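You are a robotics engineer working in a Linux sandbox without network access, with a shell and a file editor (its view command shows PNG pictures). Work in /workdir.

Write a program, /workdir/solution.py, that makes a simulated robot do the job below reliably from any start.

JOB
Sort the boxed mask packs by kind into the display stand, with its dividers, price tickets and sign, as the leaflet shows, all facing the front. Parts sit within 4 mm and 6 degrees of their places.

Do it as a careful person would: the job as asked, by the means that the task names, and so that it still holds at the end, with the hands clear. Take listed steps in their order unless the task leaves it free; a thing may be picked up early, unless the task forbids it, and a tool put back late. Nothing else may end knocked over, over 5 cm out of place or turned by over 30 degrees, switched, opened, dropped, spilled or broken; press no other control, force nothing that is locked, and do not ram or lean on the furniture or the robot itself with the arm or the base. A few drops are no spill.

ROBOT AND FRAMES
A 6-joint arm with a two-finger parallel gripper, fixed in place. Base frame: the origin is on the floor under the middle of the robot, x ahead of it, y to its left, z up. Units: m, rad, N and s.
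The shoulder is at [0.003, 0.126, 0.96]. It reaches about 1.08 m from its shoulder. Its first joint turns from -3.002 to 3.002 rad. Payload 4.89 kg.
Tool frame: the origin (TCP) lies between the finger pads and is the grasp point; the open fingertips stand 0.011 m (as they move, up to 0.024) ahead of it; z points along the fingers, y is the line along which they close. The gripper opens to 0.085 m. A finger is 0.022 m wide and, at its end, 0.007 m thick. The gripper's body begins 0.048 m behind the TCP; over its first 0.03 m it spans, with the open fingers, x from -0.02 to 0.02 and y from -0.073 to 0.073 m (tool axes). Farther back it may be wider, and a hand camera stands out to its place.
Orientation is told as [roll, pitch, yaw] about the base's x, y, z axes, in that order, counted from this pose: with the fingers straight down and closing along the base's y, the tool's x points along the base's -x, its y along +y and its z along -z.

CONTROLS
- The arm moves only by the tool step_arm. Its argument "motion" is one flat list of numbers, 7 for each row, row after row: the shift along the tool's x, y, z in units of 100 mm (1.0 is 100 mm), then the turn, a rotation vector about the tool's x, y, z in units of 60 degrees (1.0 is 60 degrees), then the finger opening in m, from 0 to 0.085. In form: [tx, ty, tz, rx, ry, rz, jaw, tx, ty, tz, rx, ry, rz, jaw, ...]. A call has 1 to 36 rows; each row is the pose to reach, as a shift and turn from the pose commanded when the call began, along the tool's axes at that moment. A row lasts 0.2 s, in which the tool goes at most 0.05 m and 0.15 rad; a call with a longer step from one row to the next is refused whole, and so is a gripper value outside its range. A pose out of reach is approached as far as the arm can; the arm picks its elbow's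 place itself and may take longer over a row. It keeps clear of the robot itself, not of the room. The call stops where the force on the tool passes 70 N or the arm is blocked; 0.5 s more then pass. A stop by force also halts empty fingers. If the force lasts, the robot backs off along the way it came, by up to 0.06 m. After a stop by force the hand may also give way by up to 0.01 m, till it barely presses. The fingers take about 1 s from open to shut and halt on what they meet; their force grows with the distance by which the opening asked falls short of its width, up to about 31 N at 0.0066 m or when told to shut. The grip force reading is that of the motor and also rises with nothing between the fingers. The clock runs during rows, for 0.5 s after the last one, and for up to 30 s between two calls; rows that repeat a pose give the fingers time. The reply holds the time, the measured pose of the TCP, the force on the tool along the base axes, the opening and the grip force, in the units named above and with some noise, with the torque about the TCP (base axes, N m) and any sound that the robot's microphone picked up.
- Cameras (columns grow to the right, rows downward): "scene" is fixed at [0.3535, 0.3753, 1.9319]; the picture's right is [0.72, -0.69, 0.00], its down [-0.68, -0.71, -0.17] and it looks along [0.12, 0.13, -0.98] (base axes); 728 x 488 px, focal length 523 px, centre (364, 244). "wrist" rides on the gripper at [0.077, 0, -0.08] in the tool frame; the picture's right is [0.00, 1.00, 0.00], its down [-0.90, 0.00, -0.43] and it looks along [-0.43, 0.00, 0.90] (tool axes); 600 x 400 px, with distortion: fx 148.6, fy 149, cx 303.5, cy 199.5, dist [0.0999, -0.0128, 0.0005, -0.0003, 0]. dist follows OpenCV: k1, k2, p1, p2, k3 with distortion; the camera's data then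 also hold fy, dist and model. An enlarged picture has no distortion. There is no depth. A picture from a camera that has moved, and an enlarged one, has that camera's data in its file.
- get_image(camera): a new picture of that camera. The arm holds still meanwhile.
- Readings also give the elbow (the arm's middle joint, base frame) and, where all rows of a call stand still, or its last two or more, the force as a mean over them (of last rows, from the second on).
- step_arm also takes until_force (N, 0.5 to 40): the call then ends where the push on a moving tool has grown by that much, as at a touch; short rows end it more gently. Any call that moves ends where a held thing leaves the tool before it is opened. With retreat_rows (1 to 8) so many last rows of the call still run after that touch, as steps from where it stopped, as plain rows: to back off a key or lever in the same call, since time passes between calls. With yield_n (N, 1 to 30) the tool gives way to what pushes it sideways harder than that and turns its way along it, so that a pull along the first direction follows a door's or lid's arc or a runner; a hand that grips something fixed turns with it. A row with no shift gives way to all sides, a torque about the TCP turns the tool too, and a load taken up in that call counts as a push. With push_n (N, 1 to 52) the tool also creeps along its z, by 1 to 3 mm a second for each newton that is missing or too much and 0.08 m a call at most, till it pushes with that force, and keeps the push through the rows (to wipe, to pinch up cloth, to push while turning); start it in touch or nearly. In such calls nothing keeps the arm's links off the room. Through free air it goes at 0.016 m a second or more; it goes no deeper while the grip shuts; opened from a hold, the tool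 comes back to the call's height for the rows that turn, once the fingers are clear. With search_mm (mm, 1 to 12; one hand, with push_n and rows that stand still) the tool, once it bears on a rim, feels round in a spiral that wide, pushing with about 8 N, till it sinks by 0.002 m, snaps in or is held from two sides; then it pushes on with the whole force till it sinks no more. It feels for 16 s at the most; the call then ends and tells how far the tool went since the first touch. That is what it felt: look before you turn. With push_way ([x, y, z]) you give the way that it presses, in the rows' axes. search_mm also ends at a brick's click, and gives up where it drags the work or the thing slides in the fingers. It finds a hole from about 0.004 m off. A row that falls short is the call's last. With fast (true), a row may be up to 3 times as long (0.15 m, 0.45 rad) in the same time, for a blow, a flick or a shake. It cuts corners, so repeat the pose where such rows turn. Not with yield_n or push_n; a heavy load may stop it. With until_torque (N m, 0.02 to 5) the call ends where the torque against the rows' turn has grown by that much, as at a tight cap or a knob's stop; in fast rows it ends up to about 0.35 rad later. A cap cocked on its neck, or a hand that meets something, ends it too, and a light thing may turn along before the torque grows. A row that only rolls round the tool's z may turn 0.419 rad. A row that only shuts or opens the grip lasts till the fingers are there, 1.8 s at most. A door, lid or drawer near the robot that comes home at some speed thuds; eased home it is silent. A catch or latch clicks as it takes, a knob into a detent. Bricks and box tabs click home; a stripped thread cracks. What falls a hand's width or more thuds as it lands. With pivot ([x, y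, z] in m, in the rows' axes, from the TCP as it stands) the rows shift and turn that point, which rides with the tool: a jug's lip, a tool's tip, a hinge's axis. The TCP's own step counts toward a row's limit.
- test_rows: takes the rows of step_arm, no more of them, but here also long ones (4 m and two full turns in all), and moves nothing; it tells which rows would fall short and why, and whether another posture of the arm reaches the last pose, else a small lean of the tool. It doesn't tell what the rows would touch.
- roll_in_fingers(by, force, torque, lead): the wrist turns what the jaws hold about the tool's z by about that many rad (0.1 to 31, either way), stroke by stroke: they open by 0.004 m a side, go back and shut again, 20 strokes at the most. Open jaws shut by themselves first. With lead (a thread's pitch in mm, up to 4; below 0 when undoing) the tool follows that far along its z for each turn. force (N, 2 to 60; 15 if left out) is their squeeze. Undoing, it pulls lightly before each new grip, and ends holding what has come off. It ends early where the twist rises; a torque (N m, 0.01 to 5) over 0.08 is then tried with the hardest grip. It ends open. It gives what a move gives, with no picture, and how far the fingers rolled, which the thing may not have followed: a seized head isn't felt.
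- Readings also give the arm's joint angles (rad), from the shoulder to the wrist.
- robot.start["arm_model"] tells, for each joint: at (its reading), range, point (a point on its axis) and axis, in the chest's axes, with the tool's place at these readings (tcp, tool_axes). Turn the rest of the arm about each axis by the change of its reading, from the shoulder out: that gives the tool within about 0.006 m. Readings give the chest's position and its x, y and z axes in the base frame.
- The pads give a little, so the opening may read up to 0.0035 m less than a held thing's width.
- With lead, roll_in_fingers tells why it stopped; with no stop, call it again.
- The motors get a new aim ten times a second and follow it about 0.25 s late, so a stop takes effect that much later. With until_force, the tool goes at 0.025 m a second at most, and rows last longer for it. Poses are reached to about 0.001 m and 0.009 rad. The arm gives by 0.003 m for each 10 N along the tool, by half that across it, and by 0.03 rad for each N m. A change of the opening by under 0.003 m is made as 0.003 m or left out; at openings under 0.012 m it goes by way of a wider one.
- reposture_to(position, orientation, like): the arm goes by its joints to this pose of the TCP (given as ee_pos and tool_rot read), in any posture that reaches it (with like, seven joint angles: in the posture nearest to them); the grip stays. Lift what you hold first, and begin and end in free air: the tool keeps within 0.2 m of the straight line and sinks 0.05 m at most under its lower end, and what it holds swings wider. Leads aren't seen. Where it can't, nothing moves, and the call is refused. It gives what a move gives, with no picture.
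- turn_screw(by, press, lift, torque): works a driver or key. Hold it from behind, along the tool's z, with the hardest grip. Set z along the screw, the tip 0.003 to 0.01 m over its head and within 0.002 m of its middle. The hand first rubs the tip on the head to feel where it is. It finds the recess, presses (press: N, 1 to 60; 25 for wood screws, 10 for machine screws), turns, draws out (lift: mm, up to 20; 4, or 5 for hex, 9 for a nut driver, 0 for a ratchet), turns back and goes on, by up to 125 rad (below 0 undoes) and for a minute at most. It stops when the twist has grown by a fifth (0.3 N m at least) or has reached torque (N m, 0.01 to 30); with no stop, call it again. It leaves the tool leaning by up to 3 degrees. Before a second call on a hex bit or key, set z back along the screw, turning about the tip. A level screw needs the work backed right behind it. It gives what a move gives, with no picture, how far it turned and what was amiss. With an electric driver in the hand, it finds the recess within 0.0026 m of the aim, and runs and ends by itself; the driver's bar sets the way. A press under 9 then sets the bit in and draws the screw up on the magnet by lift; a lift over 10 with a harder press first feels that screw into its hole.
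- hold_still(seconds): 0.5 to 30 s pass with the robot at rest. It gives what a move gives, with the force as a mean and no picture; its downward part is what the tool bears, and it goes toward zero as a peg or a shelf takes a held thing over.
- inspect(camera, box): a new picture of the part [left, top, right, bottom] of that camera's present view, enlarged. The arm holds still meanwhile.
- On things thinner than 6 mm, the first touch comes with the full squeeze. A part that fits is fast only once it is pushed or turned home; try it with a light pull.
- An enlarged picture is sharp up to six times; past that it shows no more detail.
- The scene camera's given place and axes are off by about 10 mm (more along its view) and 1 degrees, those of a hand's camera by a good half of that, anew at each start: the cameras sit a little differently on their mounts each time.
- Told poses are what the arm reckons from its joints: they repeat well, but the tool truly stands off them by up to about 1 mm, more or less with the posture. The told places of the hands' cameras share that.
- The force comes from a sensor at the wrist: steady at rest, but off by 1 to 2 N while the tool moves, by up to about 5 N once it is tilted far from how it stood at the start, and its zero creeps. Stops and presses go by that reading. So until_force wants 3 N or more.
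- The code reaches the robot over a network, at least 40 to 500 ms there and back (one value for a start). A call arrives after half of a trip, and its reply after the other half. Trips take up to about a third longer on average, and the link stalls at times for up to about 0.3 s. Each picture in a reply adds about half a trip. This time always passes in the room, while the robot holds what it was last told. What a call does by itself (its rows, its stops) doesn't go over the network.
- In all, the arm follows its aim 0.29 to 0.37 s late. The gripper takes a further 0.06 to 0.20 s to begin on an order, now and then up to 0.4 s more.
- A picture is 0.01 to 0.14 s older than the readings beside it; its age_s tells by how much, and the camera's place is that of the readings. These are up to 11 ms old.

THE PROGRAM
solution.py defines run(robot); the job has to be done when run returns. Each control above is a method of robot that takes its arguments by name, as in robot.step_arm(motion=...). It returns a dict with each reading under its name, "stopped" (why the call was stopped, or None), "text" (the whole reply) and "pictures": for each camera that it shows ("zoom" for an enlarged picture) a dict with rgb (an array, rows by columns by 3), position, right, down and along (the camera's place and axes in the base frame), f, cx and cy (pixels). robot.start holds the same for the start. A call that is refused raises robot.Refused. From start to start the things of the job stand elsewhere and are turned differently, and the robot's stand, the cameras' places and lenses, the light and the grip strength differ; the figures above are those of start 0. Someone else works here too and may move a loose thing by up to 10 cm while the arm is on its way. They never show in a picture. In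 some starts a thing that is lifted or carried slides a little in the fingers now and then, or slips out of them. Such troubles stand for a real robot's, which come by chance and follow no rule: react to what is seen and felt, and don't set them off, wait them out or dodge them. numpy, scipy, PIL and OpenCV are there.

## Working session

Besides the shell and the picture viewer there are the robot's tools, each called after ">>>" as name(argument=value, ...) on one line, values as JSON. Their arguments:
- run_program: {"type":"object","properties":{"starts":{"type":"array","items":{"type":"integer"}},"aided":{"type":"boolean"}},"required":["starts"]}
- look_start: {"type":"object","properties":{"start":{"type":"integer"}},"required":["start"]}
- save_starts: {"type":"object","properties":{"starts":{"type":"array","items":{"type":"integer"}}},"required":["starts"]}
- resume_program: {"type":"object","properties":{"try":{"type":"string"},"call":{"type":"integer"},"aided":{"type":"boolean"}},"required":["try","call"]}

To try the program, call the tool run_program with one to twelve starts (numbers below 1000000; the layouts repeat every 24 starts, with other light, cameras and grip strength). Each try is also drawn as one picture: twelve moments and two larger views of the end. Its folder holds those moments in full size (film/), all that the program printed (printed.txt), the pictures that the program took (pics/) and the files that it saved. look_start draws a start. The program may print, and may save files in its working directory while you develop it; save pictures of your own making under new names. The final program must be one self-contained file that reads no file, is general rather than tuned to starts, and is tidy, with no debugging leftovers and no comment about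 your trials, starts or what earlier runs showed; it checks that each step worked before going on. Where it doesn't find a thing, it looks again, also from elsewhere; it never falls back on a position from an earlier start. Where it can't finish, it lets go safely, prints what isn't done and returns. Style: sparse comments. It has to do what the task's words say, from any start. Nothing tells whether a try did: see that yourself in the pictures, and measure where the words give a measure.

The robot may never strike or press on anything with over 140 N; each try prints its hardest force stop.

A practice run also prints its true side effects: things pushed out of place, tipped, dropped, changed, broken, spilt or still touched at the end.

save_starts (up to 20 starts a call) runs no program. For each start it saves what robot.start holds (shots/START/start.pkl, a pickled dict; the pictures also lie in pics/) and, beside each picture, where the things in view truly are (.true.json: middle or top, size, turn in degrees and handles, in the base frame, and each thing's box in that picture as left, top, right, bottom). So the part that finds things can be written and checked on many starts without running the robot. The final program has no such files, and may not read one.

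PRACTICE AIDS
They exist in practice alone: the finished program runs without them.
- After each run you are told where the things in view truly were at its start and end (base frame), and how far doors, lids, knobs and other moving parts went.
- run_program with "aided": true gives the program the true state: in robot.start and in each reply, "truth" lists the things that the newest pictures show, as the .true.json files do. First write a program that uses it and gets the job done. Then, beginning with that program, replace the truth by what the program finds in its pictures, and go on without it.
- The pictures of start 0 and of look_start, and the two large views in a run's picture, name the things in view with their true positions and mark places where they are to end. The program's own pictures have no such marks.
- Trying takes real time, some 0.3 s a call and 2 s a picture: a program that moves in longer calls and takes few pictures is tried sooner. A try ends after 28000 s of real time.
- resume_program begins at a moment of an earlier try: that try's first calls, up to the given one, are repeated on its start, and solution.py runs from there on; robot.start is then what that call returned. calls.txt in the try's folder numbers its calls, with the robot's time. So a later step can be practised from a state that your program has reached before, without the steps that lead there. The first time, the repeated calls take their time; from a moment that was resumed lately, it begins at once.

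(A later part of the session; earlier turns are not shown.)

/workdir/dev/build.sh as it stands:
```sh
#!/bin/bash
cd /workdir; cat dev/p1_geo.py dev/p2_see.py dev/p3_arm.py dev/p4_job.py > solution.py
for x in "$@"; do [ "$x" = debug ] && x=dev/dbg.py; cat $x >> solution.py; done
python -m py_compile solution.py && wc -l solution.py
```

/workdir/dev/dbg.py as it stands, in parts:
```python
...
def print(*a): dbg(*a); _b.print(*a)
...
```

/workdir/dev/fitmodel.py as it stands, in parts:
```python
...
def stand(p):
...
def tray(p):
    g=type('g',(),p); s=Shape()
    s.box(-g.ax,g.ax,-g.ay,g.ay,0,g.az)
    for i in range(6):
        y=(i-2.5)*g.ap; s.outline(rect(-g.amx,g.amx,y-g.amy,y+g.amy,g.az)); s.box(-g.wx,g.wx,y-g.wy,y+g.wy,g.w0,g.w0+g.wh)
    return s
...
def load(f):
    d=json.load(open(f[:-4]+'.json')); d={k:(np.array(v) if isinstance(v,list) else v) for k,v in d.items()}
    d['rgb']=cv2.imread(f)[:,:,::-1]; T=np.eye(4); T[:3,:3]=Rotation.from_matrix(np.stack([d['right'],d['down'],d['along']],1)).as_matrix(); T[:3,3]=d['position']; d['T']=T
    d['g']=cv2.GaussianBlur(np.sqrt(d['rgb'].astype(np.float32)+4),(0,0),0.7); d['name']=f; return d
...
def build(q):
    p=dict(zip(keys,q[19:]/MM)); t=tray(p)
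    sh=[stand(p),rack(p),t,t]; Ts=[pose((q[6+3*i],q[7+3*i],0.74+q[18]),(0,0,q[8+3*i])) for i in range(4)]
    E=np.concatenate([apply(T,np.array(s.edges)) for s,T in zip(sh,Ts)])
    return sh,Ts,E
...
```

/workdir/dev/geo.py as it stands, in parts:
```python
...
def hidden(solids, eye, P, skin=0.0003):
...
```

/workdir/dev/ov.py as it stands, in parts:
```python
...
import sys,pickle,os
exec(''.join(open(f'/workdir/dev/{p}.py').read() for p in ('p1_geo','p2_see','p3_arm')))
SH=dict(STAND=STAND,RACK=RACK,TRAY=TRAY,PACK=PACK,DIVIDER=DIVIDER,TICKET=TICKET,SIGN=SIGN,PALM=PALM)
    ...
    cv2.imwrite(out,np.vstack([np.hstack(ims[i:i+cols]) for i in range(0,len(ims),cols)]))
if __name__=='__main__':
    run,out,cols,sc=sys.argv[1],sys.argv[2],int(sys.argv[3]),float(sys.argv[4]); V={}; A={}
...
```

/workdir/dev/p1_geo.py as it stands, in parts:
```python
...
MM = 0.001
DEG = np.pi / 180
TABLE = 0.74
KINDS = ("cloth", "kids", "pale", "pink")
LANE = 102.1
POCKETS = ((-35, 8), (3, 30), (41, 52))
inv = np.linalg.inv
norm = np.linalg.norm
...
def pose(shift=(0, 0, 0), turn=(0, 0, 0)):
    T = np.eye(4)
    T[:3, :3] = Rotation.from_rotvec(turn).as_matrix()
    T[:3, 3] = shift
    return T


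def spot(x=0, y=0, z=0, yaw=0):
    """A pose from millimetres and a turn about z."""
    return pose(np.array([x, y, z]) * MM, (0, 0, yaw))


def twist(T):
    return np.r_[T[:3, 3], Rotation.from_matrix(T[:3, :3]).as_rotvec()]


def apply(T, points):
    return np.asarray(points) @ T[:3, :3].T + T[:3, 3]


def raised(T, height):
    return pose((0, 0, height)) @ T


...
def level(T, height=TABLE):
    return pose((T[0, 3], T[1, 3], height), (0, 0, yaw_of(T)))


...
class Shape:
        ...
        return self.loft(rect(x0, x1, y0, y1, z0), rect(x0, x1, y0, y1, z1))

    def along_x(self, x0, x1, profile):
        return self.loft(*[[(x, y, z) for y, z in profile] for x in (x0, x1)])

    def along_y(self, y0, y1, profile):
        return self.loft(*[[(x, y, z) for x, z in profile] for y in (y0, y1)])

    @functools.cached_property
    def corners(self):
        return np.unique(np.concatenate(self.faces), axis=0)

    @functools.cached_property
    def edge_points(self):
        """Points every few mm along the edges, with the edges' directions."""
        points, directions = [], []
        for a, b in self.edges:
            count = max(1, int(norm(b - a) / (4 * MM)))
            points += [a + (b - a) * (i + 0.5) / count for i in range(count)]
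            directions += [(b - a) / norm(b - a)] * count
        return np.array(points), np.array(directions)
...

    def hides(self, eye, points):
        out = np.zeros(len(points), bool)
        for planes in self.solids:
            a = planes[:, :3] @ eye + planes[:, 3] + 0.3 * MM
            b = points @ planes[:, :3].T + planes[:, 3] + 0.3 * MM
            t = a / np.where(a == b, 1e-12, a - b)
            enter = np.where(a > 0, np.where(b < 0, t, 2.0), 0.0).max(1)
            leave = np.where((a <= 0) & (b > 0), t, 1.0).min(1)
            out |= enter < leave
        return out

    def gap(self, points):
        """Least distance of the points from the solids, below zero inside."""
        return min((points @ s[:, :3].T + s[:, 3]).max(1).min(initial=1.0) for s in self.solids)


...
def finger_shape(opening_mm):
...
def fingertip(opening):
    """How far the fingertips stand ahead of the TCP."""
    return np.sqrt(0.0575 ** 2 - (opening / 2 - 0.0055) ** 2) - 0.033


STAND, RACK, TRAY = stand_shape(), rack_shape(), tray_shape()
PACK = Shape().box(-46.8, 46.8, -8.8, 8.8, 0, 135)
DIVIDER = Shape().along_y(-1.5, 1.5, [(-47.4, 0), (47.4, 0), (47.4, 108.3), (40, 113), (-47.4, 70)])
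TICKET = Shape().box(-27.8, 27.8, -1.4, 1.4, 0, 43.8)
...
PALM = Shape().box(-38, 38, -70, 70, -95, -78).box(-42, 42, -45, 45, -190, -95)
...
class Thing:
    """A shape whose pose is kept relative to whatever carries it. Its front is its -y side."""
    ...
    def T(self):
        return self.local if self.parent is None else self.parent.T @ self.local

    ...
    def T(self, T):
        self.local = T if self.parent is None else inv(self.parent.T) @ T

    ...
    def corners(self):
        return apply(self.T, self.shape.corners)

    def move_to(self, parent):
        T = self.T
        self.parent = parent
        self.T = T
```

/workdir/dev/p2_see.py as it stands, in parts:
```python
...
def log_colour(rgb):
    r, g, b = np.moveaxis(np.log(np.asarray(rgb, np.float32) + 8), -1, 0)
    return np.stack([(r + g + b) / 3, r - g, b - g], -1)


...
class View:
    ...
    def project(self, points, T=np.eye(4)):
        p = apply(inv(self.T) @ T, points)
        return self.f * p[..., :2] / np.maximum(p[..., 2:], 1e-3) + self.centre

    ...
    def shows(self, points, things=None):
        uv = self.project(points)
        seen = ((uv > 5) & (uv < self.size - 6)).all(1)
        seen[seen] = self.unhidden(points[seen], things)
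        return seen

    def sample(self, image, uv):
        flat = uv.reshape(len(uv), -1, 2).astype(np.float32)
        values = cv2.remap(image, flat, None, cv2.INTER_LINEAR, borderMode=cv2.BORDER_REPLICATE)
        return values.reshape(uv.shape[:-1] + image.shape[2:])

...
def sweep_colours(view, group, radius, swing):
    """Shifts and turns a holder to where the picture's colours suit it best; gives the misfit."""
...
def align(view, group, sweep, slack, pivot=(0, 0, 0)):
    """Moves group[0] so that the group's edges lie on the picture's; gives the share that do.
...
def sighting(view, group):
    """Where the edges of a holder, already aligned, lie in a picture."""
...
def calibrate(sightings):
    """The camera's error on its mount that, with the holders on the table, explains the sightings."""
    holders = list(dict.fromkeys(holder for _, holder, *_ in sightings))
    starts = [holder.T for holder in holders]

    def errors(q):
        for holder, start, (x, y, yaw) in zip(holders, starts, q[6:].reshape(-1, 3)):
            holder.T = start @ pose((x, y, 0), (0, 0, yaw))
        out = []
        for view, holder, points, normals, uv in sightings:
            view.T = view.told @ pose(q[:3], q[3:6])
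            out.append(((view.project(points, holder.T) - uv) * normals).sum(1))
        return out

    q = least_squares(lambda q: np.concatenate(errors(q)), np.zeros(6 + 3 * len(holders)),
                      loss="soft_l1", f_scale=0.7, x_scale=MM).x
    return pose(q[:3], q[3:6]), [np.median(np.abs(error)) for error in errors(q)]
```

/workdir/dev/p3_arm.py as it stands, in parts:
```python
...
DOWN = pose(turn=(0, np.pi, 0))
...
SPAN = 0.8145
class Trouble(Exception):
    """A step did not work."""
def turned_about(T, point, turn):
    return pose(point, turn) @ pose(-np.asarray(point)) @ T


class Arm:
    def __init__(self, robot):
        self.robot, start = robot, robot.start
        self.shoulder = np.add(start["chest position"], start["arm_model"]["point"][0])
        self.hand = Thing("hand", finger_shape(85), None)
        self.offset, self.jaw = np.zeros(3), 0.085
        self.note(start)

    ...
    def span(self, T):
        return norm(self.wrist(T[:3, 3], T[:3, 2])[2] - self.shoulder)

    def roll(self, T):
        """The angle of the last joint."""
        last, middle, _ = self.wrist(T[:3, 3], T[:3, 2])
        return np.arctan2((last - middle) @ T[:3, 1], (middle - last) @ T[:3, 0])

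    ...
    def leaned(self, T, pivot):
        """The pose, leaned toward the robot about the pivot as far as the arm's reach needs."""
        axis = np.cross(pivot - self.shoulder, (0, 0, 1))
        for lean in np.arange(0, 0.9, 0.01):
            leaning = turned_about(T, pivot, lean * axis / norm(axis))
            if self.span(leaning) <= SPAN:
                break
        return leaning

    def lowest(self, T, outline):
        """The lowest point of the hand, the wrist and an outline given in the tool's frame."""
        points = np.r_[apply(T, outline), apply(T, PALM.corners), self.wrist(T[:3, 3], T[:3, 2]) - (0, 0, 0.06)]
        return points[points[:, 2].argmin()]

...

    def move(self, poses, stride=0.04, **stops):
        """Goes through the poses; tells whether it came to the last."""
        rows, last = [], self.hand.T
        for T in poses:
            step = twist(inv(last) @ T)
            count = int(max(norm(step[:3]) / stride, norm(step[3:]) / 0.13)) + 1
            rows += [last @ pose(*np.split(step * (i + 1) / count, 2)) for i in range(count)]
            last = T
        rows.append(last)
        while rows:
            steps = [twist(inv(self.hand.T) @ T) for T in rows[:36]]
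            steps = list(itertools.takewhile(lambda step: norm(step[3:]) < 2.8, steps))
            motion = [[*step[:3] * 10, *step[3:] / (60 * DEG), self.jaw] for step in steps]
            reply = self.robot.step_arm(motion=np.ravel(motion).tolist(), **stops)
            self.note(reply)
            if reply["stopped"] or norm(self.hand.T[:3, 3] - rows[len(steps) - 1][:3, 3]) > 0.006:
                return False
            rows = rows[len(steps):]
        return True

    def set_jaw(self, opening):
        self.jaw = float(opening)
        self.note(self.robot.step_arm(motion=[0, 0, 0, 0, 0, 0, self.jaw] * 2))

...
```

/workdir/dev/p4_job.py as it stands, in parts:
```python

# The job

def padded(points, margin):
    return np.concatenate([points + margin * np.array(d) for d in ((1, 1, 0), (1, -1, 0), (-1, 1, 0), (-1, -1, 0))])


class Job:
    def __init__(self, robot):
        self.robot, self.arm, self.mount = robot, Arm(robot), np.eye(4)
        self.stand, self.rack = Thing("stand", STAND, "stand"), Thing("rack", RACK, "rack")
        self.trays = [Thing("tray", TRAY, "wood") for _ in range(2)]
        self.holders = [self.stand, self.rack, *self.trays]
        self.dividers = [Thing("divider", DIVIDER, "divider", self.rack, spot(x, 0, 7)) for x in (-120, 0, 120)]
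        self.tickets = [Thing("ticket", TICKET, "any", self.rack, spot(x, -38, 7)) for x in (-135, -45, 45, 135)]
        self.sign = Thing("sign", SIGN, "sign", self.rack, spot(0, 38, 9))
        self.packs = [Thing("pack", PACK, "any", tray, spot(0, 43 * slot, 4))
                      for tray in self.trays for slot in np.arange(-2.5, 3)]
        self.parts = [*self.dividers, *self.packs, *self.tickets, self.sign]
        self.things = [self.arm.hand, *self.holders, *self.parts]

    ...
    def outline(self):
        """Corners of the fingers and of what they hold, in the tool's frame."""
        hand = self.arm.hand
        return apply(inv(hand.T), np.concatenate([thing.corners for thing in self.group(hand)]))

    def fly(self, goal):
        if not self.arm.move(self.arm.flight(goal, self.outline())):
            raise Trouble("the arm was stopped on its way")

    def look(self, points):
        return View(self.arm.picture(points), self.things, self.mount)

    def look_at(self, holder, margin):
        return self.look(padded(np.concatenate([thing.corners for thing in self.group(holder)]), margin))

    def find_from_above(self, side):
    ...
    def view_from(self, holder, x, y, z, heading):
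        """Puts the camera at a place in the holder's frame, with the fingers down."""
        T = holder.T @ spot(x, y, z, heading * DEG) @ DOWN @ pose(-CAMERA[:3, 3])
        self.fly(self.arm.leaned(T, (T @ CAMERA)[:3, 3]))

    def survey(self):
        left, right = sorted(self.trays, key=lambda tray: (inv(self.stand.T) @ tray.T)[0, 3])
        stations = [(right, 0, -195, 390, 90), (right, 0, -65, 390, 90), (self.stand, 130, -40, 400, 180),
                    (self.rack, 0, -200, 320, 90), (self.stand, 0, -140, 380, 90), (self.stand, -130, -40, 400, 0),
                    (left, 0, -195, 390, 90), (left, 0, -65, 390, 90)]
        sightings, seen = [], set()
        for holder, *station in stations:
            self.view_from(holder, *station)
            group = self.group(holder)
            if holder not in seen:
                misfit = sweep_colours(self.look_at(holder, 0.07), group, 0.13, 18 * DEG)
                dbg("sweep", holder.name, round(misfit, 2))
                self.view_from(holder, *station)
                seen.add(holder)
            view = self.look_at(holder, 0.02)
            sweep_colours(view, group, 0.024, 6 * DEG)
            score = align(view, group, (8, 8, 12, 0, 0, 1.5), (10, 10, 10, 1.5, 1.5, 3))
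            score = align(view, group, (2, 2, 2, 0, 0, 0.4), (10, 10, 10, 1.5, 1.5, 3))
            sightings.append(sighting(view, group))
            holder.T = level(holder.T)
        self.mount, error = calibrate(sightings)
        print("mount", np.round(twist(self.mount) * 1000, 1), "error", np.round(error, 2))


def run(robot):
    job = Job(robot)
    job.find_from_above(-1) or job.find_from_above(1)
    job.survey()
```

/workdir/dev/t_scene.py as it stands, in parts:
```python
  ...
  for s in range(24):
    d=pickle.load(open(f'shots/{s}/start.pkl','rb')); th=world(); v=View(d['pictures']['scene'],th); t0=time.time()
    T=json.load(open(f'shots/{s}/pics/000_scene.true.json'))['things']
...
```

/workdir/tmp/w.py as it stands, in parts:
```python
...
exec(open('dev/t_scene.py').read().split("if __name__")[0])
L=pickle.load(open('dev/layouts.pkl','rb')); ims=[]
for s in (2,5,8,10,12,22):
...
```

View /workdir/tmp/a.png

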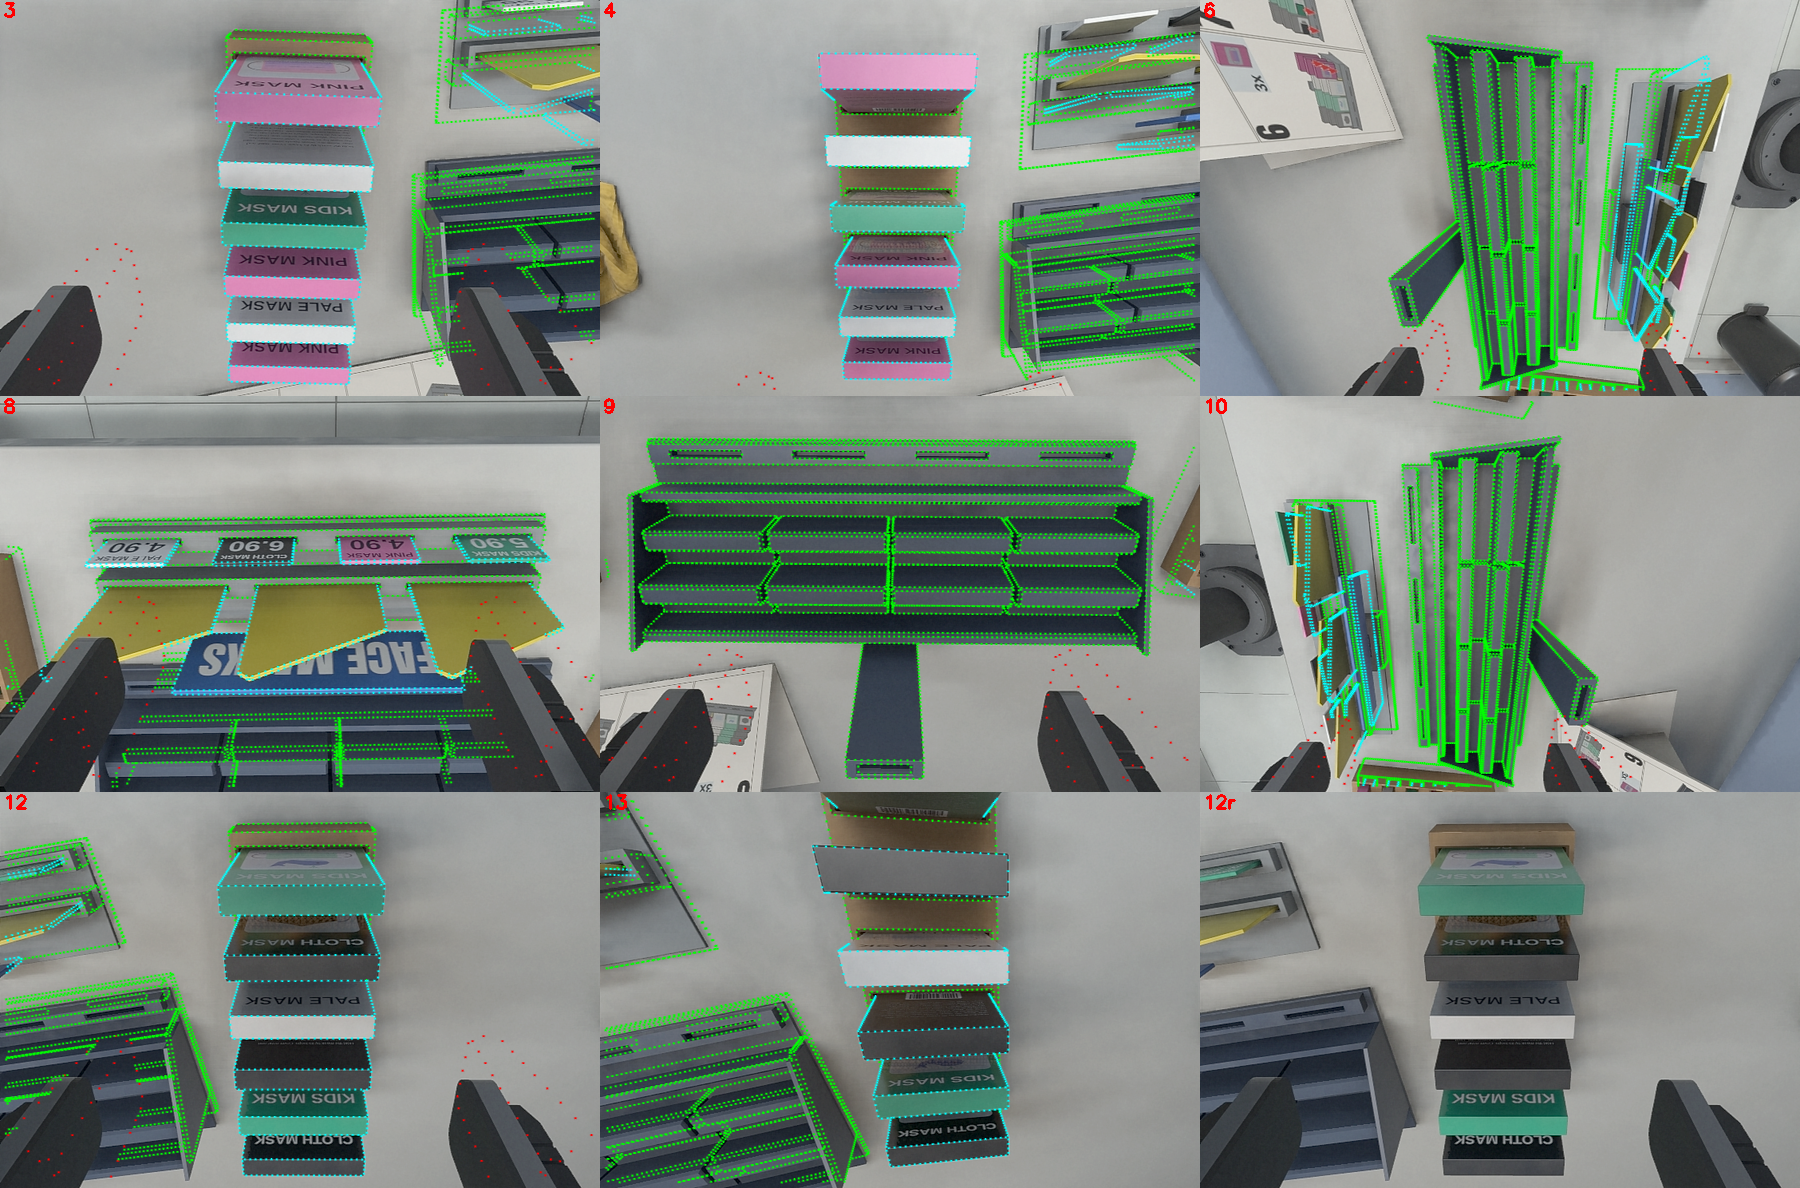

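```bash
cd /workdir; python - <<'E'
s=open('dev/p2_see.py').read()
s=s.replace('''    q = least_squares(lambda q: np.concatenate(errors(q)), np.zeros(6 + 3 * len(holders)),
''','''    q = least_squares(lambda q: np.concatenate([*errors(q), q[:6] / 0.004]), np.zeros(6 + 3 * len(holders)),
''')
s+='''

def face_patch(view, part, xs, ys, zs):
    """Log colours on a grid of a part's points, given in mm; NaN where they are hidden."""
    grid = np.stack(np.meshgrid(xs, ys, zs), -1).reshape(-1, 3)
    points = apply(part.T, grid * MM)
    colours = view.sample(log_colour(view.rgb), view.project(points))
    colours[~view.shows(points)] = np.nan
    return colours.reshape(len(ys), len(xs), len(zs), 3)


def base_colour(view, part):
    x, y, top = part.shape.corners.max(0) / MM
    xs = np.linspace(-0.8 * x, 0.8 * x, 30)
    if part.shape is PACK:
        return np.nanmedian(face_patch(view, part, xs, np.linspace(-5, 5, 5), [top]), (0, 1, 2))
    return np.nanmedian(face_patch(view, part, xs, [-y], top - np.arange(2, 30)), (0, 1, 2))


def title_contrast(view, part):
    """How bold the print is across the upper part of the side that faces the camera."""
    x, y, top = part.shape.corners.max(0) / MM
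    side = np.sign(apply(inv(part.T), view.T[:3, 3])[1])
    light = face_patch(view, part, np.arange(-0.75 * x, 0.75 * x, 0.5), [side * y], top - np.arange(8, 22, 0.5))[0, ..., 0]
    detail = gaussian_filter1d(light, 1, axis=0) - gaussian_filter1d(light, 10, axis=0)
    return np.nanpercentile(np.sqrt(np.mean(detail ** 2, 0)), 70)


def name_kinds(parts, colours):
    """Deals the parts out evenly among the kinds."""
    share = len(parts) // len(KINDS)
    left = dict(zip(parts, colours))
    for kind, measure in (("kids", (0, -1, 0)), ("pink", (0, 1, 1)), ("cloth", (-1, 0, 0)), ("pale", (1, 0, 0))):
        for part in sorted(left, key=lambda part: left[part] @ measure)[-share:]:
            part.paint = kind
            del left[part]
'''
open('dev/p2_see.py','w').write(s)

s=open('dev/p1_geo.py').read()
s=s.replace('''    def hides(''','''    @functools.cached_property
    def points(self):
        return np.r_[self.edge_points[0], self.face_points]

    def hides(''')
open('dev/p1_geo.py','w').write(s)

s=open('dev/p3_arm.py').read()
s=s.replace('''    def move(self''','''    def clearance(self, T, opening, points):
        """How near the hand and wrist come to the points."""
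        if self.span(T) > SPAN or abs(self.roll(T)) > 2.95:
            return -1.0
        points = points[points[:, 2] > self.lowest(T, finger_shape(opening).corners)[2] - 0.01]
        local = apply(inv(T), points)
        local = local[(np.abs(local[:, :2]) < (0.115, 0.085)).all(1)]
        wrist = min(norm(points - joint, axis=1).min(initial=1) for joint in self.wrist(T[:3, 3], T[:3, 2]))
        return min(finger_shape(opening).gap(local), PALM.gap(local) - 4 * MM, wrist - 0.075)

    def move(self''')
open('dev/p3_arm.py','w').write(s)

s=open('dev/p4_job.py').read()
a=s.index("    def survey(self):")
s=s[:a]+'''    def survey(self):
        """Looks closely at every holder, and finds from that how the hand's camera sits."""
        left, right = sorted(self.trays, key=lambda tray: (inv(self.stand.T) @ tray.T)[0, 3])
        stations = [(right, 0, -180, 400, 90), (self.stand, 130, -40, 400, 180), (self.stand, 0, -140, 380, 90),
                    (self.rack, 0, -170, 340, 90), (self.stand, -130, -40, 400, 0), (left, 0, -180, 400, 90)]
        sightings, views = [], {}
        for holder, *station in stations:
            self.view_from(holder, *station)
            group = self.group(holder)
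            if holder not in views:
                sweep_colours(self.look_at(holder, 0.07), group, 0.13, 18 * DEG)
                self.view_from(holder, *station)
            views[holder] = view = self.look_at(holder, 0.02)
            sweep_colours(view, group, 0.024, 6 * DEG)
            align(view, group, (8, 8, 6 if sightings else 22, 0, 0, 2), (10, 10, 10, 1.5, 1.5, 3))
            align(view, group, (3, 3, 3, 0, 0, 0.5), (10, 10, 10, 1.5, 1.5, 3))
            sightings.append(sighting(view, group))
            holder.T = level(holder.T)
            self.mount, error = calibrate(sightings)
        dbg("mount", np.round(twist(self.mount) * 1000, 1), "error", np.round(error, 2))
        for view in views.values():
            view.things = self.holders + self.parts
        for parts in (self.packs, self.tickets):
            name_kinds(parts, [base_colour(views[part.parent], part) for part in parts])
        for pack in self.packs:
            contrast = title_contrast(views[pack.parent], pack)
            dbg(pack.paint, round(contrast, 3))
            if contrast < 0.05:
                pack.local = pack.local @ spot(yaw=np.pi)
        dbg([ticket.paint for ticket in self.tickets])

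    def obstacles(self, *but):
        return np.concatenate([apply(t.T, t.shape.points) for t in self.holders + self.parts if t not in but])

    def has_room(self, part, T, grasp, opening):
        """Whether the hand can bring the part to this pose, or fetch it from there, and leave."""
        arm, others = self.arm, self.obstacles(part)
        others = others[norm(others[:, :2] - T[:2, 3], axis=1) < 0.45]
        if arm.clearance(T @ grasp, opening, others) < 2 * MM:
            return False
        fingers = finger_shape(opening).corners
        for above in arm.shaft(T @ grasp, np.r_[fingers, apply(inv(grasp), part.shape.corners)]):
            carried = above @ inv(grasp)
            if arm.clearance(above, opening, others) < 2 * MM:
                return False
            if carried[:3, 2] @ T[:3, 2] < 0.99999 and part.shape.gap(apply(inv(carried), others)) < 4 * MM:
                return False
        everything = np.r_[others, apply(T, part.shape.points)]
        return all(arm.clearance(above, opening, everything) > 1.5 * MM for above in arm.shaft(T @ grasp, fingers))

    def choose_grasp(self, part, goal):
        width = held_width(part)
        for grasp in grasps(part):
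            if self.has_room(part, goal, grasp, width + RELEASE) and \\
                    self.has_room(part, level(part.T, part.T[2, 3]), grasp, width + APPROACH):
                return grasp
        return None

    def track(self, holder, view):
        holder.T = level(holder.T)
        return align(view, self.group(holder), (4, 4, 0, 0, 0, 1), (4, 4, 1, 0.2, 0.2, 1))

    def pick(self, part, grasp):
        arm, holder = self.arm, part.parent
        width = held_width(part)
        fingers = finger_shape(width + APPROACH).corners
        top = max(thing.corners[:, 2].max() for thing in self.group(holder)) + 0.015
        arm.jaw = (width + APPROACH) * MM
        self.fly(arm.shaft(part.T @ grasp, fingers, top)[-1])
        view = self.look_at(holder, 0.01)
        self.track(holder, view)
        align(view, [part], (3, 1.5, 0, 3, 0, 0), (2, 1, 0.3, 2, 0.3, 1))
        part.T = level(part.T, part.T[2, 3])
        if not arm.move(arm.shaft(part.T @ grasp, fingers, top)[::-1], until_force=8):
            raise Trouble(f"the fingers met something on the way to a {part.name}")
        arm.set_jaw(0)
        dbg("grip", arm.width, arm.force)
        part.move_to(arm.hand)
        arm.move(arm.shaft(arm.hand.T, self.outline())[1:])

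    def check_hold(self, part, view):
        pivot = apply(inv(part.local), (0, 0, 0.005))
        return align(view, [part], (6, 0, 6, 0, 5, 0), (3, 0.7, 3, 0.4, 3, 0.4), pivot)

    def mouth(self, part, goal):
        """How far above its seat a part is still well clear of everything."""
        points = apply(inv(goal), self.obstacles(part))
        low = part.shape.corners[part.shape.corners[:, 2] < MM]
        return points[(np.abs(points[:, :2]) < low[:, :2].max(0) + 0.007).all(1), 2].max() + 0.007

    def put(self, part, holder, seat):
        arm = self.arm
        self.fly(arm.shaft(holder.T @ seat @ inv(part.local), self.outline())[-1])
        for stage in range(2):
            goal = holder.T @ seat
            view = self.look(np.r_[part.corners, padded(goal[None, :3, 3], 0.09)])
            self.check_hold(part, view)
            self.track(holder, view)
            goal = holder.T @ seat
            mouth = self.mouth(part, goal)
            shaft = arm.shaft(goal @ inv(part.local), self.outline(), goal[2, 3] + mouth)
            if stage == 0:
                arm.move(arm.shaft(shaft[-1], self.outline())[::-1])
        dbg("off by", np.round(twist(inv(shaft[-1] @ part.local) @ part.T) / np.repeat((MM, DEG), 3), 1))
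        arm.move(shaft[:0:-1] + [raised(shaft[0], -0.7 * MM)], stride=0.004, until_force=8)
        dbg("seated", np.round(twist(inv(goal) @ part.T) / np.repeat((MM, DEG), 3), 1), arm.force)
        arm.set_jaw((held_width(part) + RELEASE) * MM)
        part.parent, part.local = holder, seat
        arm.move(arm.shaft(arm.hand.T, self.outline())[1:])
        view = self.look(padded(part.corners, 0.06))
        self.track(holder, view)
        align(view, [part], (4, 3, 4, 3, 0, 0), (3, 3, 3, 3, 2, 2))

    def steps(self):
        """The leaflet's steps: which parts may go to which seat in the stand."""
        for x in (-LANE, 0, LANE):
            yield self.dividers, spot(x, 3, 8, 90 * DEG)
        for lane, kind in enumerate(KINDS):
            for y, floor in POCKETS:
                yield [pack for pack in self.packs if pack.paint == kind], spot((lane - 1.5) * LANE, y, floor)
        for lane, kind in enumerate(KINDS):
            yield [ticket for ticket in self.tickets if ticket.paint == kind], spot((lane - 1.5) * LANE, -81, 8)
        yield [self.sign], spot(0, 82, 164)

    def fill(self):
        for parts, seat in self.steps():
            parts = [part for part in parts if part.parent is not self.stand]
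            parts.sort(key=lambda part: (part.local[0, 0] > 0, -norm(part.T[:2, 3])))
            for part in parts:
                grasp = self.choose_grasp(part, self.stand.T @ seat)
                if grasp is not None:
                    break
            else:
                raise Trouble(f"no way to hold a {part.name}")
            dbg("===", part.name, part.paint, np.round(seat[:3, 3] * 1000), "grasp", np.round(grasp[:3, 2], 2), round(grasp[0, 0], 1))
            self.pick(part, grasp)
            self.put(part, self.stand, seat)


def run(robot):
    job = Job(robot)
    job.find_from_above(-1) or job.find_from_above(1)
    job.survey()
    job.fill()
'''
s=s.replace('''class Job:''','''def held_width(part):
    """In mm. A ticket is held by its ends, since the packs stand too close behind its slot."""
    return round(2 * part.shape.corners[:, 0 if part.shape is TICKET else 1].max() / MM)


def grasps(part):
    """Tool poses in the part's frame, the most upright first."""
    to_pad = DOWN @ pose((0, 0, 0.019 - fingertip(held_width(part) * MM)))
    if part.shape is TICKET:
        return [spot(0, 0, 43) @ pose(turn=(tilt, 0, 0)) @ spot(yaw=90 * DEG) @ to_pad for tilt in (0, 0.15, 0.3)]
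    x, z, shift = (16, 95, 0) if part.shape is DIVIDER else (0, part.shape.corners[:, 2].max() / MM - 13, 30)
    return [spot(x + shift * np.sin(tilt), 0, z) @ pose(turn=(0, tilt, 0)) @ spot(yaw=heading) @ to_pad
            for tilt in sorted(np.arange(-7, 8) * 0.15, key=abs) for heading in (0, np.pi)]


class Job:''')
s=s.replace('''# The job
''','''# The job

APPROACH, RELEASE = 14, 9

''')
open('dev/p4_job.py','w').write(s)
E
cat > dev/t_plan.py <<'E'
import pickle,time,sys
exec(''.join(open(f'/workdir/dev/{p}.py').read() for p in ('p1_geo','p2_see','p3_arm','p4_job')))
def dbg(*a): pass
L=pickle.load(open('dev/layouts.pkl','rb'))
def mk(s):
    class R: start=pickle.load(open(f'shots/{s}/start.pkl','rb'))
    j=Job(R)
    for h,(c,y) in zip(j.holders,L[s]): h.T=pose((c[0],c[1],TABLE),(0,0,y*DEG))
    for p,k in zip(j.packs+j.tickets,'kids cloth pale cloth kids cloth pink pale kids pink pale pink kids pink cloth pale'.split()): p.paint=k
    for i in (3,7): j.packs[i].local=j.packs[i].local@spot(yaw=np.pi)
    return j
if __name__=='__main__':
  for s in map(int,sys.argv[1:]) if sys.argv[1:] else range(24):
    j=mk(s); o=f'{s}: '; t0=time.time()
    for parts,seat in j.steps():
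        parts=[p for p in parts if p.parent is not j.stand]; parts.sort(key=lambda part: (part.local[0, 0] > 0, -norm(part.T[:2, 3])))
        for n,p in enumerate(parts):
            g=j.choose_grasp(p,j.stand.T@seat)
            if g is not None: break
        if g is None: p=parts[0]
        o+=p.name[0]+(str(j.packs.index(p)) if p in j.packs else '')+('!!' if g is None else '%s%d'%('L' if g[0,0]<0 else 'R',round(-np.arcsin(g[0,2] if p.name!='ticket' else g[1,2])/0.15)))+' '
        p.parent,p.local=j.stand,seat
    print(o,f'{time.time()-t0:.0f}s')
E
python dev/t_plan.py
```

```text
0: dL-1 dL0 dL0 p3L-1 p1L2 p5!! p4L2 p0L0 p8!! p7L0 p2L0 p10!! p11L0 p9L0 p6!! tL-1 tL-1 tL-1 tL-1 s!!  3s
1: dL0 dL0 dL0 p3L0 p5L0 p1L0 p4L0 p8L0 p0L0 p7L0 p10L0 p2L0 p11L0 p9L0 p6L0 tL-1 tL-1 tL-1 tL-1 sL0  1s
2: dL0 dL0 dL0 p3L0 p1L0 p5!! p4L1 p0L0 p8L0 p7L0 p2L0 p10L0 p11L0 p9L0 p6L0 tL-1 tL-1 tL-1 tL-1 sL0  2s
3: dL0 dL0 dL0 p3L0 p5L2 p1L0 p4L0 p8L0 p0L0 p7L0 p10L0 p2L0 p11L0 p9L0 p6L0 tL-1 tL-1 tL-1 tL-1 sL0  1s
4: dL0 dL0 dL0 p3L0 p5L0 p1L0 p4L0 p0L0 p8L0 p7L0 p2L0 p10L0 p11L0 p9L0 p6L0 tL-1 tL-1 tL-1 tL-1 sL0  1s
5: dL0 dL0 dL0 p3L0 p5L1 p1L0 p4L0 p0L0 p8L0 p7L0 p2L0 p10L0 p11L0 p9L0 p6L0 tL-1 tL-1 tL-1 tL-1 sL0  1s
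6: dL0 dL0 dL0 p3L0 p5L0 p1L0 p4L0 p8L0 p0L0 p7L0 p10L0 p2L0 p11L0 p9L0 p6L0 tL-1 tL-1 tL-1 tL-1 sL0  1s
7: dL0 dL0 dL0 p3L0 p5L1 p1L0 p4L0 p8L0 p0L0 p7L0 p10L0 p2L0 p11L0 p9L0 p6L0 tL-1 tL-1 tL-1 tL-1 sL0  1s
8: dL0 dL0 dL0 p3L0 p5L0 p1L0 p4L0 p8L0 p0L0 p7L0 p10L0 p2L0 p11L0 p9L0 p6L0 tL-1 tL-1 tL-1 tL-1 sL0  1s
9: dL0 dL0 dL0 p3L0 p1L0 p5!! p4L1 p0L0 p8L0 p7L0 p2L0 p10L0 p11L0 p9L0 p6L0 tL-1 tL-1 tL-1 tL-1 sL0  2s
10: dL0 dL0 dL0 p3L0 p5L2 p1L1 p4L0 p8L0 p0L0 p7L0 p10L0 p2L0 p11L0 p9L0 p6L0 tL-1 tL-1 tL-1 tL-1 sL1  1s
11: dL0 dL0 dL0 p3L0 p5L0 p1L0 p4L0 p8L0 p0L0 p7L0 p10L0 p2L0 p11L0 p9L0 p6L0 tL-1 tL-1 tL-1 tL-1 s!!  1s
12: dL0 dL0 dL0 p3L0 p5L1 p1L0 p4L0 p8L0 p0L0 p7L0 p10L0 p2L0 p11L0 p9L0 p6L0 tL-1 tL-1 tL-1 tL-1 sL0  1s
13: dL0 dL0 dL0 p3L0 p1L0 p5!! p4L2 p0L0 p8L0 p7L0 p2L0 p10L0 p11L0 p9L0 p6L0 tL-1 tL-1 tL-1 tL-1 sL1  2s
14: dL0 dL0 dL0 p3L0 p5L0 p1L0 p4L0 p8L0 p0L0 p7L0 p10L0 p2L0 p11L0 p9L0 p6L0 tL-1 tL-1 tL-1 tL-1 sL0  1s
15: dL0 dL0 dL0 p3L0 p1L1 p5!! p4L2 p0L0 p8!! p7L0 p2L0 p10L0 p11L0 p9L0 p6L0 tL-1 tL-1 tL-1 tL-1 sL5  2s
16: dL0 dL0 dL0 p3L0 p5L1 p1L0 p4L0 p8L0 p0L0 p7L0 p10L0 p2L0 p11L0 p9L0 p6L0 tL-1 tL-1 tL-1 tL-1 sL-2  1s
17: dL-1 dL0 dL0 p1L0 p3!! p5!! p4L3 p0L0 p8!! p7L0 p2L0 p10L0 p11L0 p9L0 p6L0 tL-1 tL-1 tL-1 tL-1 sL4  3s
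18: dL0 dL0 dL0 p3L0 p1L0 p5!! p4L1 p0L0 p8L0 p7L0 p2L0 p10L0 p11L0 p9L0 p6L0 tL-1 tL-1 tL-1 tL-1 sL2  2s
19: dL0 dL0 dL0 p3L0 p5L2 p1L1 p4L0 p0L0 p8L0 p7L0 p2L0 p10L0 p11L0 p9L0 p6L0 tL-1 tL-1 tL-1 tL-1 sL0  1s
20: dL0 dL0 dL0 p3L-1 p1L0 p5!! p4L3 p0L0 p8L0 p7L0 p2L0 p10L0 p11L0 p9L0 p6L0 tL-1 tL-1 tL-1 tL-1 sL4  2s
21: dL0 dL0 dL0 p3L0 p1L0 p5!! p4L1 p0L0 p8L0 p7L0 p2L0 p10L0 p11L0 p9L0 p6L0 tL-1 tL-1 tL-1 tL-1 sL1  2s
22: dL0 dL0 dL0 p3L0 p1L0 p5!! p4L1 p8L0 p0!! p7L0 p10L0 p2L0 p11L0 p9L0 p6L0 tL-1 tL-1 tL-1 tL-1 s!!  2s
23: dL0 dL0 dL0 p3L0 p5L0 p1L0 p4L0 p0L0 p8L0 p7L0 p2L0 p10L0 p11L0 p9L0 p6L0 tL-1 tL-1 tL-1 tL-1 sL0  1s
```

```bash
cd /workdir; cat > dev/t_why.py <<'E'
import sys
exec(open('dev/t_plan.py').read().split("if __name__")[0])
def why(j,part,T,grasp,opening):
    arm,others=j.arm,j.obstacles(part); fingers=finger_shape(opening).corners
    if arm.span(T@grasp)>SPAN: return 'span%.0f'%(arm.span(T@grasp)*1000)
    def det(P,pts):
        if abs(arm.roll(P))>2.95: return 'roll'
        if arm.span(P)>SPAN: return 'span'
        l=apply(inv(P),pts); w=min(norm(pts-q,axis=1).min() for q in arm.wrist(P[:3,3],P[:3,2]))
        return 'f%.1f p%.1f w%.0f'%(finger_shape(opening).gap(l)*1e3,PALM.gap(l)*1e3-4,w*1e3-75)
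    for i,P in enumerate(arm.shaft(T@grasp,np.r_[fingers,apply(inv(grasp),part.shape.corners)])):
        c=P@inv(grasp)
        if arm.clearance(P,opening,others)<2*MM: return f'hand@{i}:'+det(P,others)
        if c[:3,2]@T[:3,2]<0.99999 and part.shape.gap(apply(inv(c),others))<4*MM: return f'load@{i}'
    ev=np.r_[others,apply(T,part.shape.points)]
    for i,P in enumerate(arm.shaft(T@grasp,fingers)):
        if arm.clearance(P,opening,ev)<=1.5*MM: return f'empty@{i}:'+det(P,ev)
    return 'ok'
s,k=int(sys.argv[1]),int(sys.argv[2]); j=mk(s)
for n,(parts,seat) in enumerate(j.steps()):
    parts=[p for p in parts if p.parent is not j.stand]; parts.sort(key=lambda part: (part.local[0, 0] > 0, -norm(part.T[:2, 3])))
    p=next((p for p in parts if j.choose_grasp(p,j.stand.T@seat) is not None),parts[0])
    if n==k:
        for g in sorted(grasps(p),key=lambda g:(g[0,0]>0,g[0,2])):
            if g[0,2]<0.2: print('L' if g[0,0]<0 else 'R','%.2f'%-np.arcsin(g[0,2]),why(j,p,j.stand.T@seat,g,held_width(p)+RELEASE),'|',why(j,p,p.T,g,held_width(p)+APPROACH))
        break
    p.parent,p.local=j.stand,seat
E
python dev/t_why.py 0 5; echo; python dev/t_why.py 2 5 | head -9; echo; python dev/t_why.py 0 14 | head -9
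```

```text
L 1.05 hand@0:f4.3 p-5.6 w54 | hand@0:f-0.8 p-22.4 w14
L 0.90 ok | hand@0:f-2.1 p-10.7 w40
L 0.75 ok | hand@0:f-2.9 p1.0 w67
L 0.60 load@4 | hand@0:f-1.3 p17.9 w90
L 0.45 load@1 | hand@0:f1.6 p34.3 w108
L 0.30 span824 | span833
L 0.15 span837 | span858
L -0.00 span851 | span884
L -0.15 span865 | span911
R 1.05 hand@0:f4.3 p-5.6 w54 | hand@0:f-0.8 p-23.7 w14
R 0.90 ok | hand@0:f-2.1 p-24.4 w40
R 0.75 ok | hand@0:f-2.9 p-25.1 w67
R 0.60 load@4 | hand@0:f-1.3 p-25.7 w90
R 0.45 load@1 | hand@0:f1.6 p-16.9 w108
R 0.30 span824 | span833
R 0.15 span837 | span858
R 0.00 span851 | span884
R -0.15 span865 | span911

L 1.05 hand@0:f4.3 p-5.6 w54 | hand@0:f-0.8 p-4.1 w-2
L 0.90 ok | hand@0:f-2.1 p-4.1 w14
L 0.75 ok | hand@0:f-2.9 p4.8 w37
L 0.60 ok | hand@0:f-1.3 p20.9 w59
L 0.45 ok | hand@0:f1.6 p33.6 w82
L 0.30 ok | span824
L 0.15 ok | span843
L -0.00 ok | span864
L -0.15 ok | span885

L 1.05 span836 | ok
L 0.90 span825 | ok
L 0.75 span817 | ok
L 0.60 load@2 | ok
L 0.45 load@3 | ok
L 0.30 load@3 | ok
L 0.15 load@4 | ok
L -0.00 load@4 | ok
L -0.15 load@4 | ok
```

```bash
cd /workdir; python - <<'E'
s=open('dev/p3_arm.py').read()
s=s.replace('''    def __init__(self, robot):
        self.robot, start = robot, robot.start
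''','''    def __init__(self, robot, stand):
        self.robot, self.stand, start = robot, stand, robot.start
''')
s=s.replace('''        """The pose, leaned toward the robot about the pivot as far as the arm's reach needs."""
        axis = np.cross(pivot - self.shoulder, (0, 0, 1))
        for lean in np.arange(0, 0.9, 0.01):
            leaning = turned_about(T, pivot, lean * axis / norm(axis))
''','''        """The pose, leaned about the pivot toward the stand's front as far as the reach needs."""
        for lean in np.arange(0, 0.9, 0.005):
            leaning = turned_about(T, pivot, lean * self.stand.T[:3, 0])
''')
open('dev/p3_arm.py','w').write(s)
s=open('dev/p4_job.py').read()
s=s.replace('''        self.robot, self.arm, self.mount = robot, Arm(robot), np.eye(4)
        self.stand, self.rack = Thing("stand", STAND, "stand"), Thing("rack", RACK, "rack")
''','''        self.stand, self.rack = Thing("stand", STAND, "stand"), Thing("rack", RACK, "rack")
        self.robot, self.arm, self.mount = robot, Arm(robot, self.stand), np.eye(4)
''')
s=s.replace("others)) < 4 * MM","others)) < 1.2 * MM").replace("< 0.99999 and","< 0.9999 and")
s=s.replace("/ MM - 13, 30)","/ MM - 12, 42)").replace("APPROACH, RELEASE = 14, 9","APPROACH, RELEASE = 12, 8")
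open('dev/p4_job.py','w').write(s)
E
python dev/t_plan.py | sed 's/tL-1 //g'
```

```text
0: dL0 dL0 dL0 p3L-1 p5L3 p1L3 p4L2 p0L0 p8L1 p7L0 p2L0 p10L0 p11L0 p9L0 p6L0 s!!  2s
1: dL0 dL0 dL0 p3L0 p5L0 p1L0 p4L0 p8L0 p0L0 p7L0 p10L0 p2L0 p11L0 p9L0 p6L0 sL0  1s
2: dL0 dL0 dL0 p3L0 p5L3 p1L0 p4L1 p0L0 p8L0 p7L0 p2L0 p10L0 p11L0 p9L0 p6L0 sL0  1s
3: dL0 dL0 dL0 p3L0 p5L1 p1L0 p4L0 p8L0 p0L0 p7L0 p10L0 p2L0 p11L0 p9L0 p6L0 sL0  1s
4: dL0 dL0 dL0 p3L0 p5L0 p1L0 p4L0 p0L0 p8L0 p7L0 p2L0 p10L0 p11L0 p9L0 p6L0 sL0  1s
5: dL0 dL0 dL0 p3L0 p5L1 p1L0 p4L0 p0L0 p8L0 p7L0 p2L0 p10L0 p11L0 p9L0 p6L0 sL0  1s
6: dL0 dL0 dL0 p3L0 p5L0 p1L0 p4L0 p8L0 p0L0 p7L0 p10L0 p2L0 p11L0 p9L0 p6L0 sL0  1s
7: dL0 dL0 dL0 p3L0 p5L1 p1L0 p4L0 p8L0 p0L0 p7L0 p10L0 p2L0 p11L0 p9L0 p6L0 sL0  1s
8: dL0 dL0 dL0 p3L0 p5L0 p1L0 p4L0 p8L0 p0L0 p7L0 p10L0 p2L0 p11L0 p9L0 p6L0 sL0  1s
9: dL0 dL0 dL0 p3L0 p5L3 p1L0 p4L1 p0L0 p8L0 p7L0 p2L0 p10L0 p11L0 p9L0 p6L0 sL0  1s
10: dL0 dL0 dL0 p3L0 p5L2 p1L0 p4L0 p8L0 p0L0 p7L0 p10L0 p2L0 p11L0 p9L0 p6L0 sL0  1s
11: dL0 dL0 dL0 p3L0 p5L0 p1L0 p4L0 p8L0 p0L0 p7L0 p10L0 p2L0 p11L0 p9L0 p6L0 sL0  1s
12: dL0 dL0 dL0 p3L0 p5L1 p1L0 p4L0 p8L0 p0L0 p7L0 p10L0 p2L0 p11L0 p9L0 p6L0 sL0  1s
13: dL0 dL0 dL0 p3L0 p5L3 p1L0 p4L1 p0L0 p8L0 p7L0 p2L0 p10L0 p11L0 p9L0 p6L0 sL0  1s
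14: dL0 dL0 dL0 p3L0 p5L0 p1L0 p4L0 p8L0 p0L0 p7L0 p10L0 p2L0 p11L0 p9L0 p6L0 sL0  1s
15: dL0 dL0 dL0 p3L0 p5L5 p1L3 p4L2 p0L0 p8L0 p7L0 p2L0 p10L0 p11L0 p9L0 p6L0 sL4  2s
16: dL0 dL0 dL0 p3L0 p5L1 p1L0 p4L0 p8L0 p0L0 p7L0 p10L0 p2L0 p11L0 p9L0 p6L0 sL0  1s
17: dL-1 dL0 dL0 p5L5 p1L1 p3!! p4L3 p0L0 p8L1 p7L0 p2L0 p10L0 p11L0 p9L0 p6L0 sL3  3s
18: dL0 dL0 dL0 p3L0 p5L2 p1L0 p4L1 p0L0 p8L0 p7L0 p2L0 p10L0 p11L0 p9L0 p6L0 sL1  1s
19: dL0 dL0 dL0 p3L0 p5L2 p1L0 p4L0 p0L0 p8L0 p7L0 p2L0 p10L0 p11L0 p9L0 p6L0 sL0  1s
20: dL0 dL0 dL0 p3L-1 p5L5 p1L1 p4L2 p0L0 p8L0 p7L0 p2L0 p10L0 p11L0 p9L0 p6L0 sL3  2s
21: dL0 dL0 dL0 p3L0 p5L2 p1L0 p4L0 p0L0 p8L0 p7L0 p2L0 p10L0 p11L0 p9L0 p6L0 sL0  1s
22: dL0 dL0 dL0 p3L0 p5L3 p1L2 p4L0 p8L0 p0L0 p7L0 p10L0 p2L0 p11L0 p9L0 p6L0 s!!  2s
23: dL0 dL0 dL0 p3L0 p5L0 p1L0 p4L0 p0L0 p8L0 p7L0 p2L0 p10L0 p11L0 p9L0 p6L0 sL0  1s
```

```bash
cd /workdir
dev/build.sh debug
```

```text
932 solution.py
```

>>> run_program(starts=[1], aided=true)

```text
start 1: the program ran to its end; ended at 723 s after 285 calls; force stops 1, the hardest at 70 N; side effects: md kids0 broken; md pale0 broken; md cloth2 broken; md kids2 broken; md pale2 broken; md pink2 broken; picture: runs/012_start1/film.png
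truly, at the start (base frame, m): mask display stand middle [0.521, 0.551, 0.835], turned -45.0 degrees; lane divider middle [0.301, 0.493, 0.803], turned -132.0 degrees; lane divider middle [0.39, 0.413, 0.803], turned -132.0 degrees; lane divider middle [0.48, 0.333, 0.803], turned -132.0 degrees; black price ticket middle [0.399, 0.354, 0.769], turned -42.0 degrees; green price ticket middle [0.264, 0.474, 0.769], turned -42.0 degrees; white price ticket middle [0.466, 0.295, 0.769], turned -42.0 degrees; pink price ticket middle [0.331, 0.414, 0.769], turned -42.0 degrees; mask sign middle [0.416, 0.441, 0.791], turned -42.0 degrees; boxed kids mask pack middle [0.189, 0.623, 0.811], turned -31.0 degrees; boxed cloth mask pack middle [0.211, 0.66, 0.811], turned -31.0 degrees; boxed pale mask pack middle [0.233, 0.696, 0.811], turned -31.0 degrees; boxed cloth mask pack middle [0.255, 0.733, 0.811], turned 149.0 degrees; boxed kids mask pack middle [0.278, 0.77, 0.811], turned -31.0 degrees; boxed cloth mask pack middle [0.3, 0.807, 0.811], turned -31.0 degrees; boxed pink mask pack middle [0.647, 0.189, 0.811], turned -47.0 degrees
truly, at the end (base frame, m): mask display stand middle [0.521, 0.551, 0.835], turned -45.0 degrees; lane divider middle [0.508, 0.537, 0.822], turned -45.0 degrees; lane divider middle [0.387, 0.411, 0.803], turned -132.0 degrees; lane divider middle [0.436, 0.612, 0.819], turned -45.0 degrees; black price ticket middle [0.355, 0.601, 0.772], turned -45.0 degrees; green price ticket middle [0.428, 0.529, 0.772], turned -45.0 degrees; white price ticket middle [0.479, 0.367, 0.767], turned -42.0 degrees; pink price ticket middle [0.534, 0.327, 0.768], turned -74.0 degrees; mask sign middle [0.575, 0.606, 0.972], turned -45.0 degrees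; boxed kids mask pack middle [0.52, 0.44, 0.777], turned -45.0 degrees; boxed cloth mask pack middle [0.446, 0.695, 0.86], turned -45.0 degrees; boxed pale mask pack middle [0.643, 0.495, 0.859], turned -71.0 degrees; boxed cloth mask pack middle [0.38, 0.629, 0.816], turned -45.0 degrees; boxed kids mask pack middle [0.497, 0.613, 0.873], turned 20.0 degrees; boxed cloth mask pack middle [0.564, 0.754, 0.748], turned -20.0 degrees; boxed pink mask pack middle [0.559, 0.519, 0.883], turned -62.0 degrees
real 1034s cpu 40s calls 285 views 91 robot time 722.2
```

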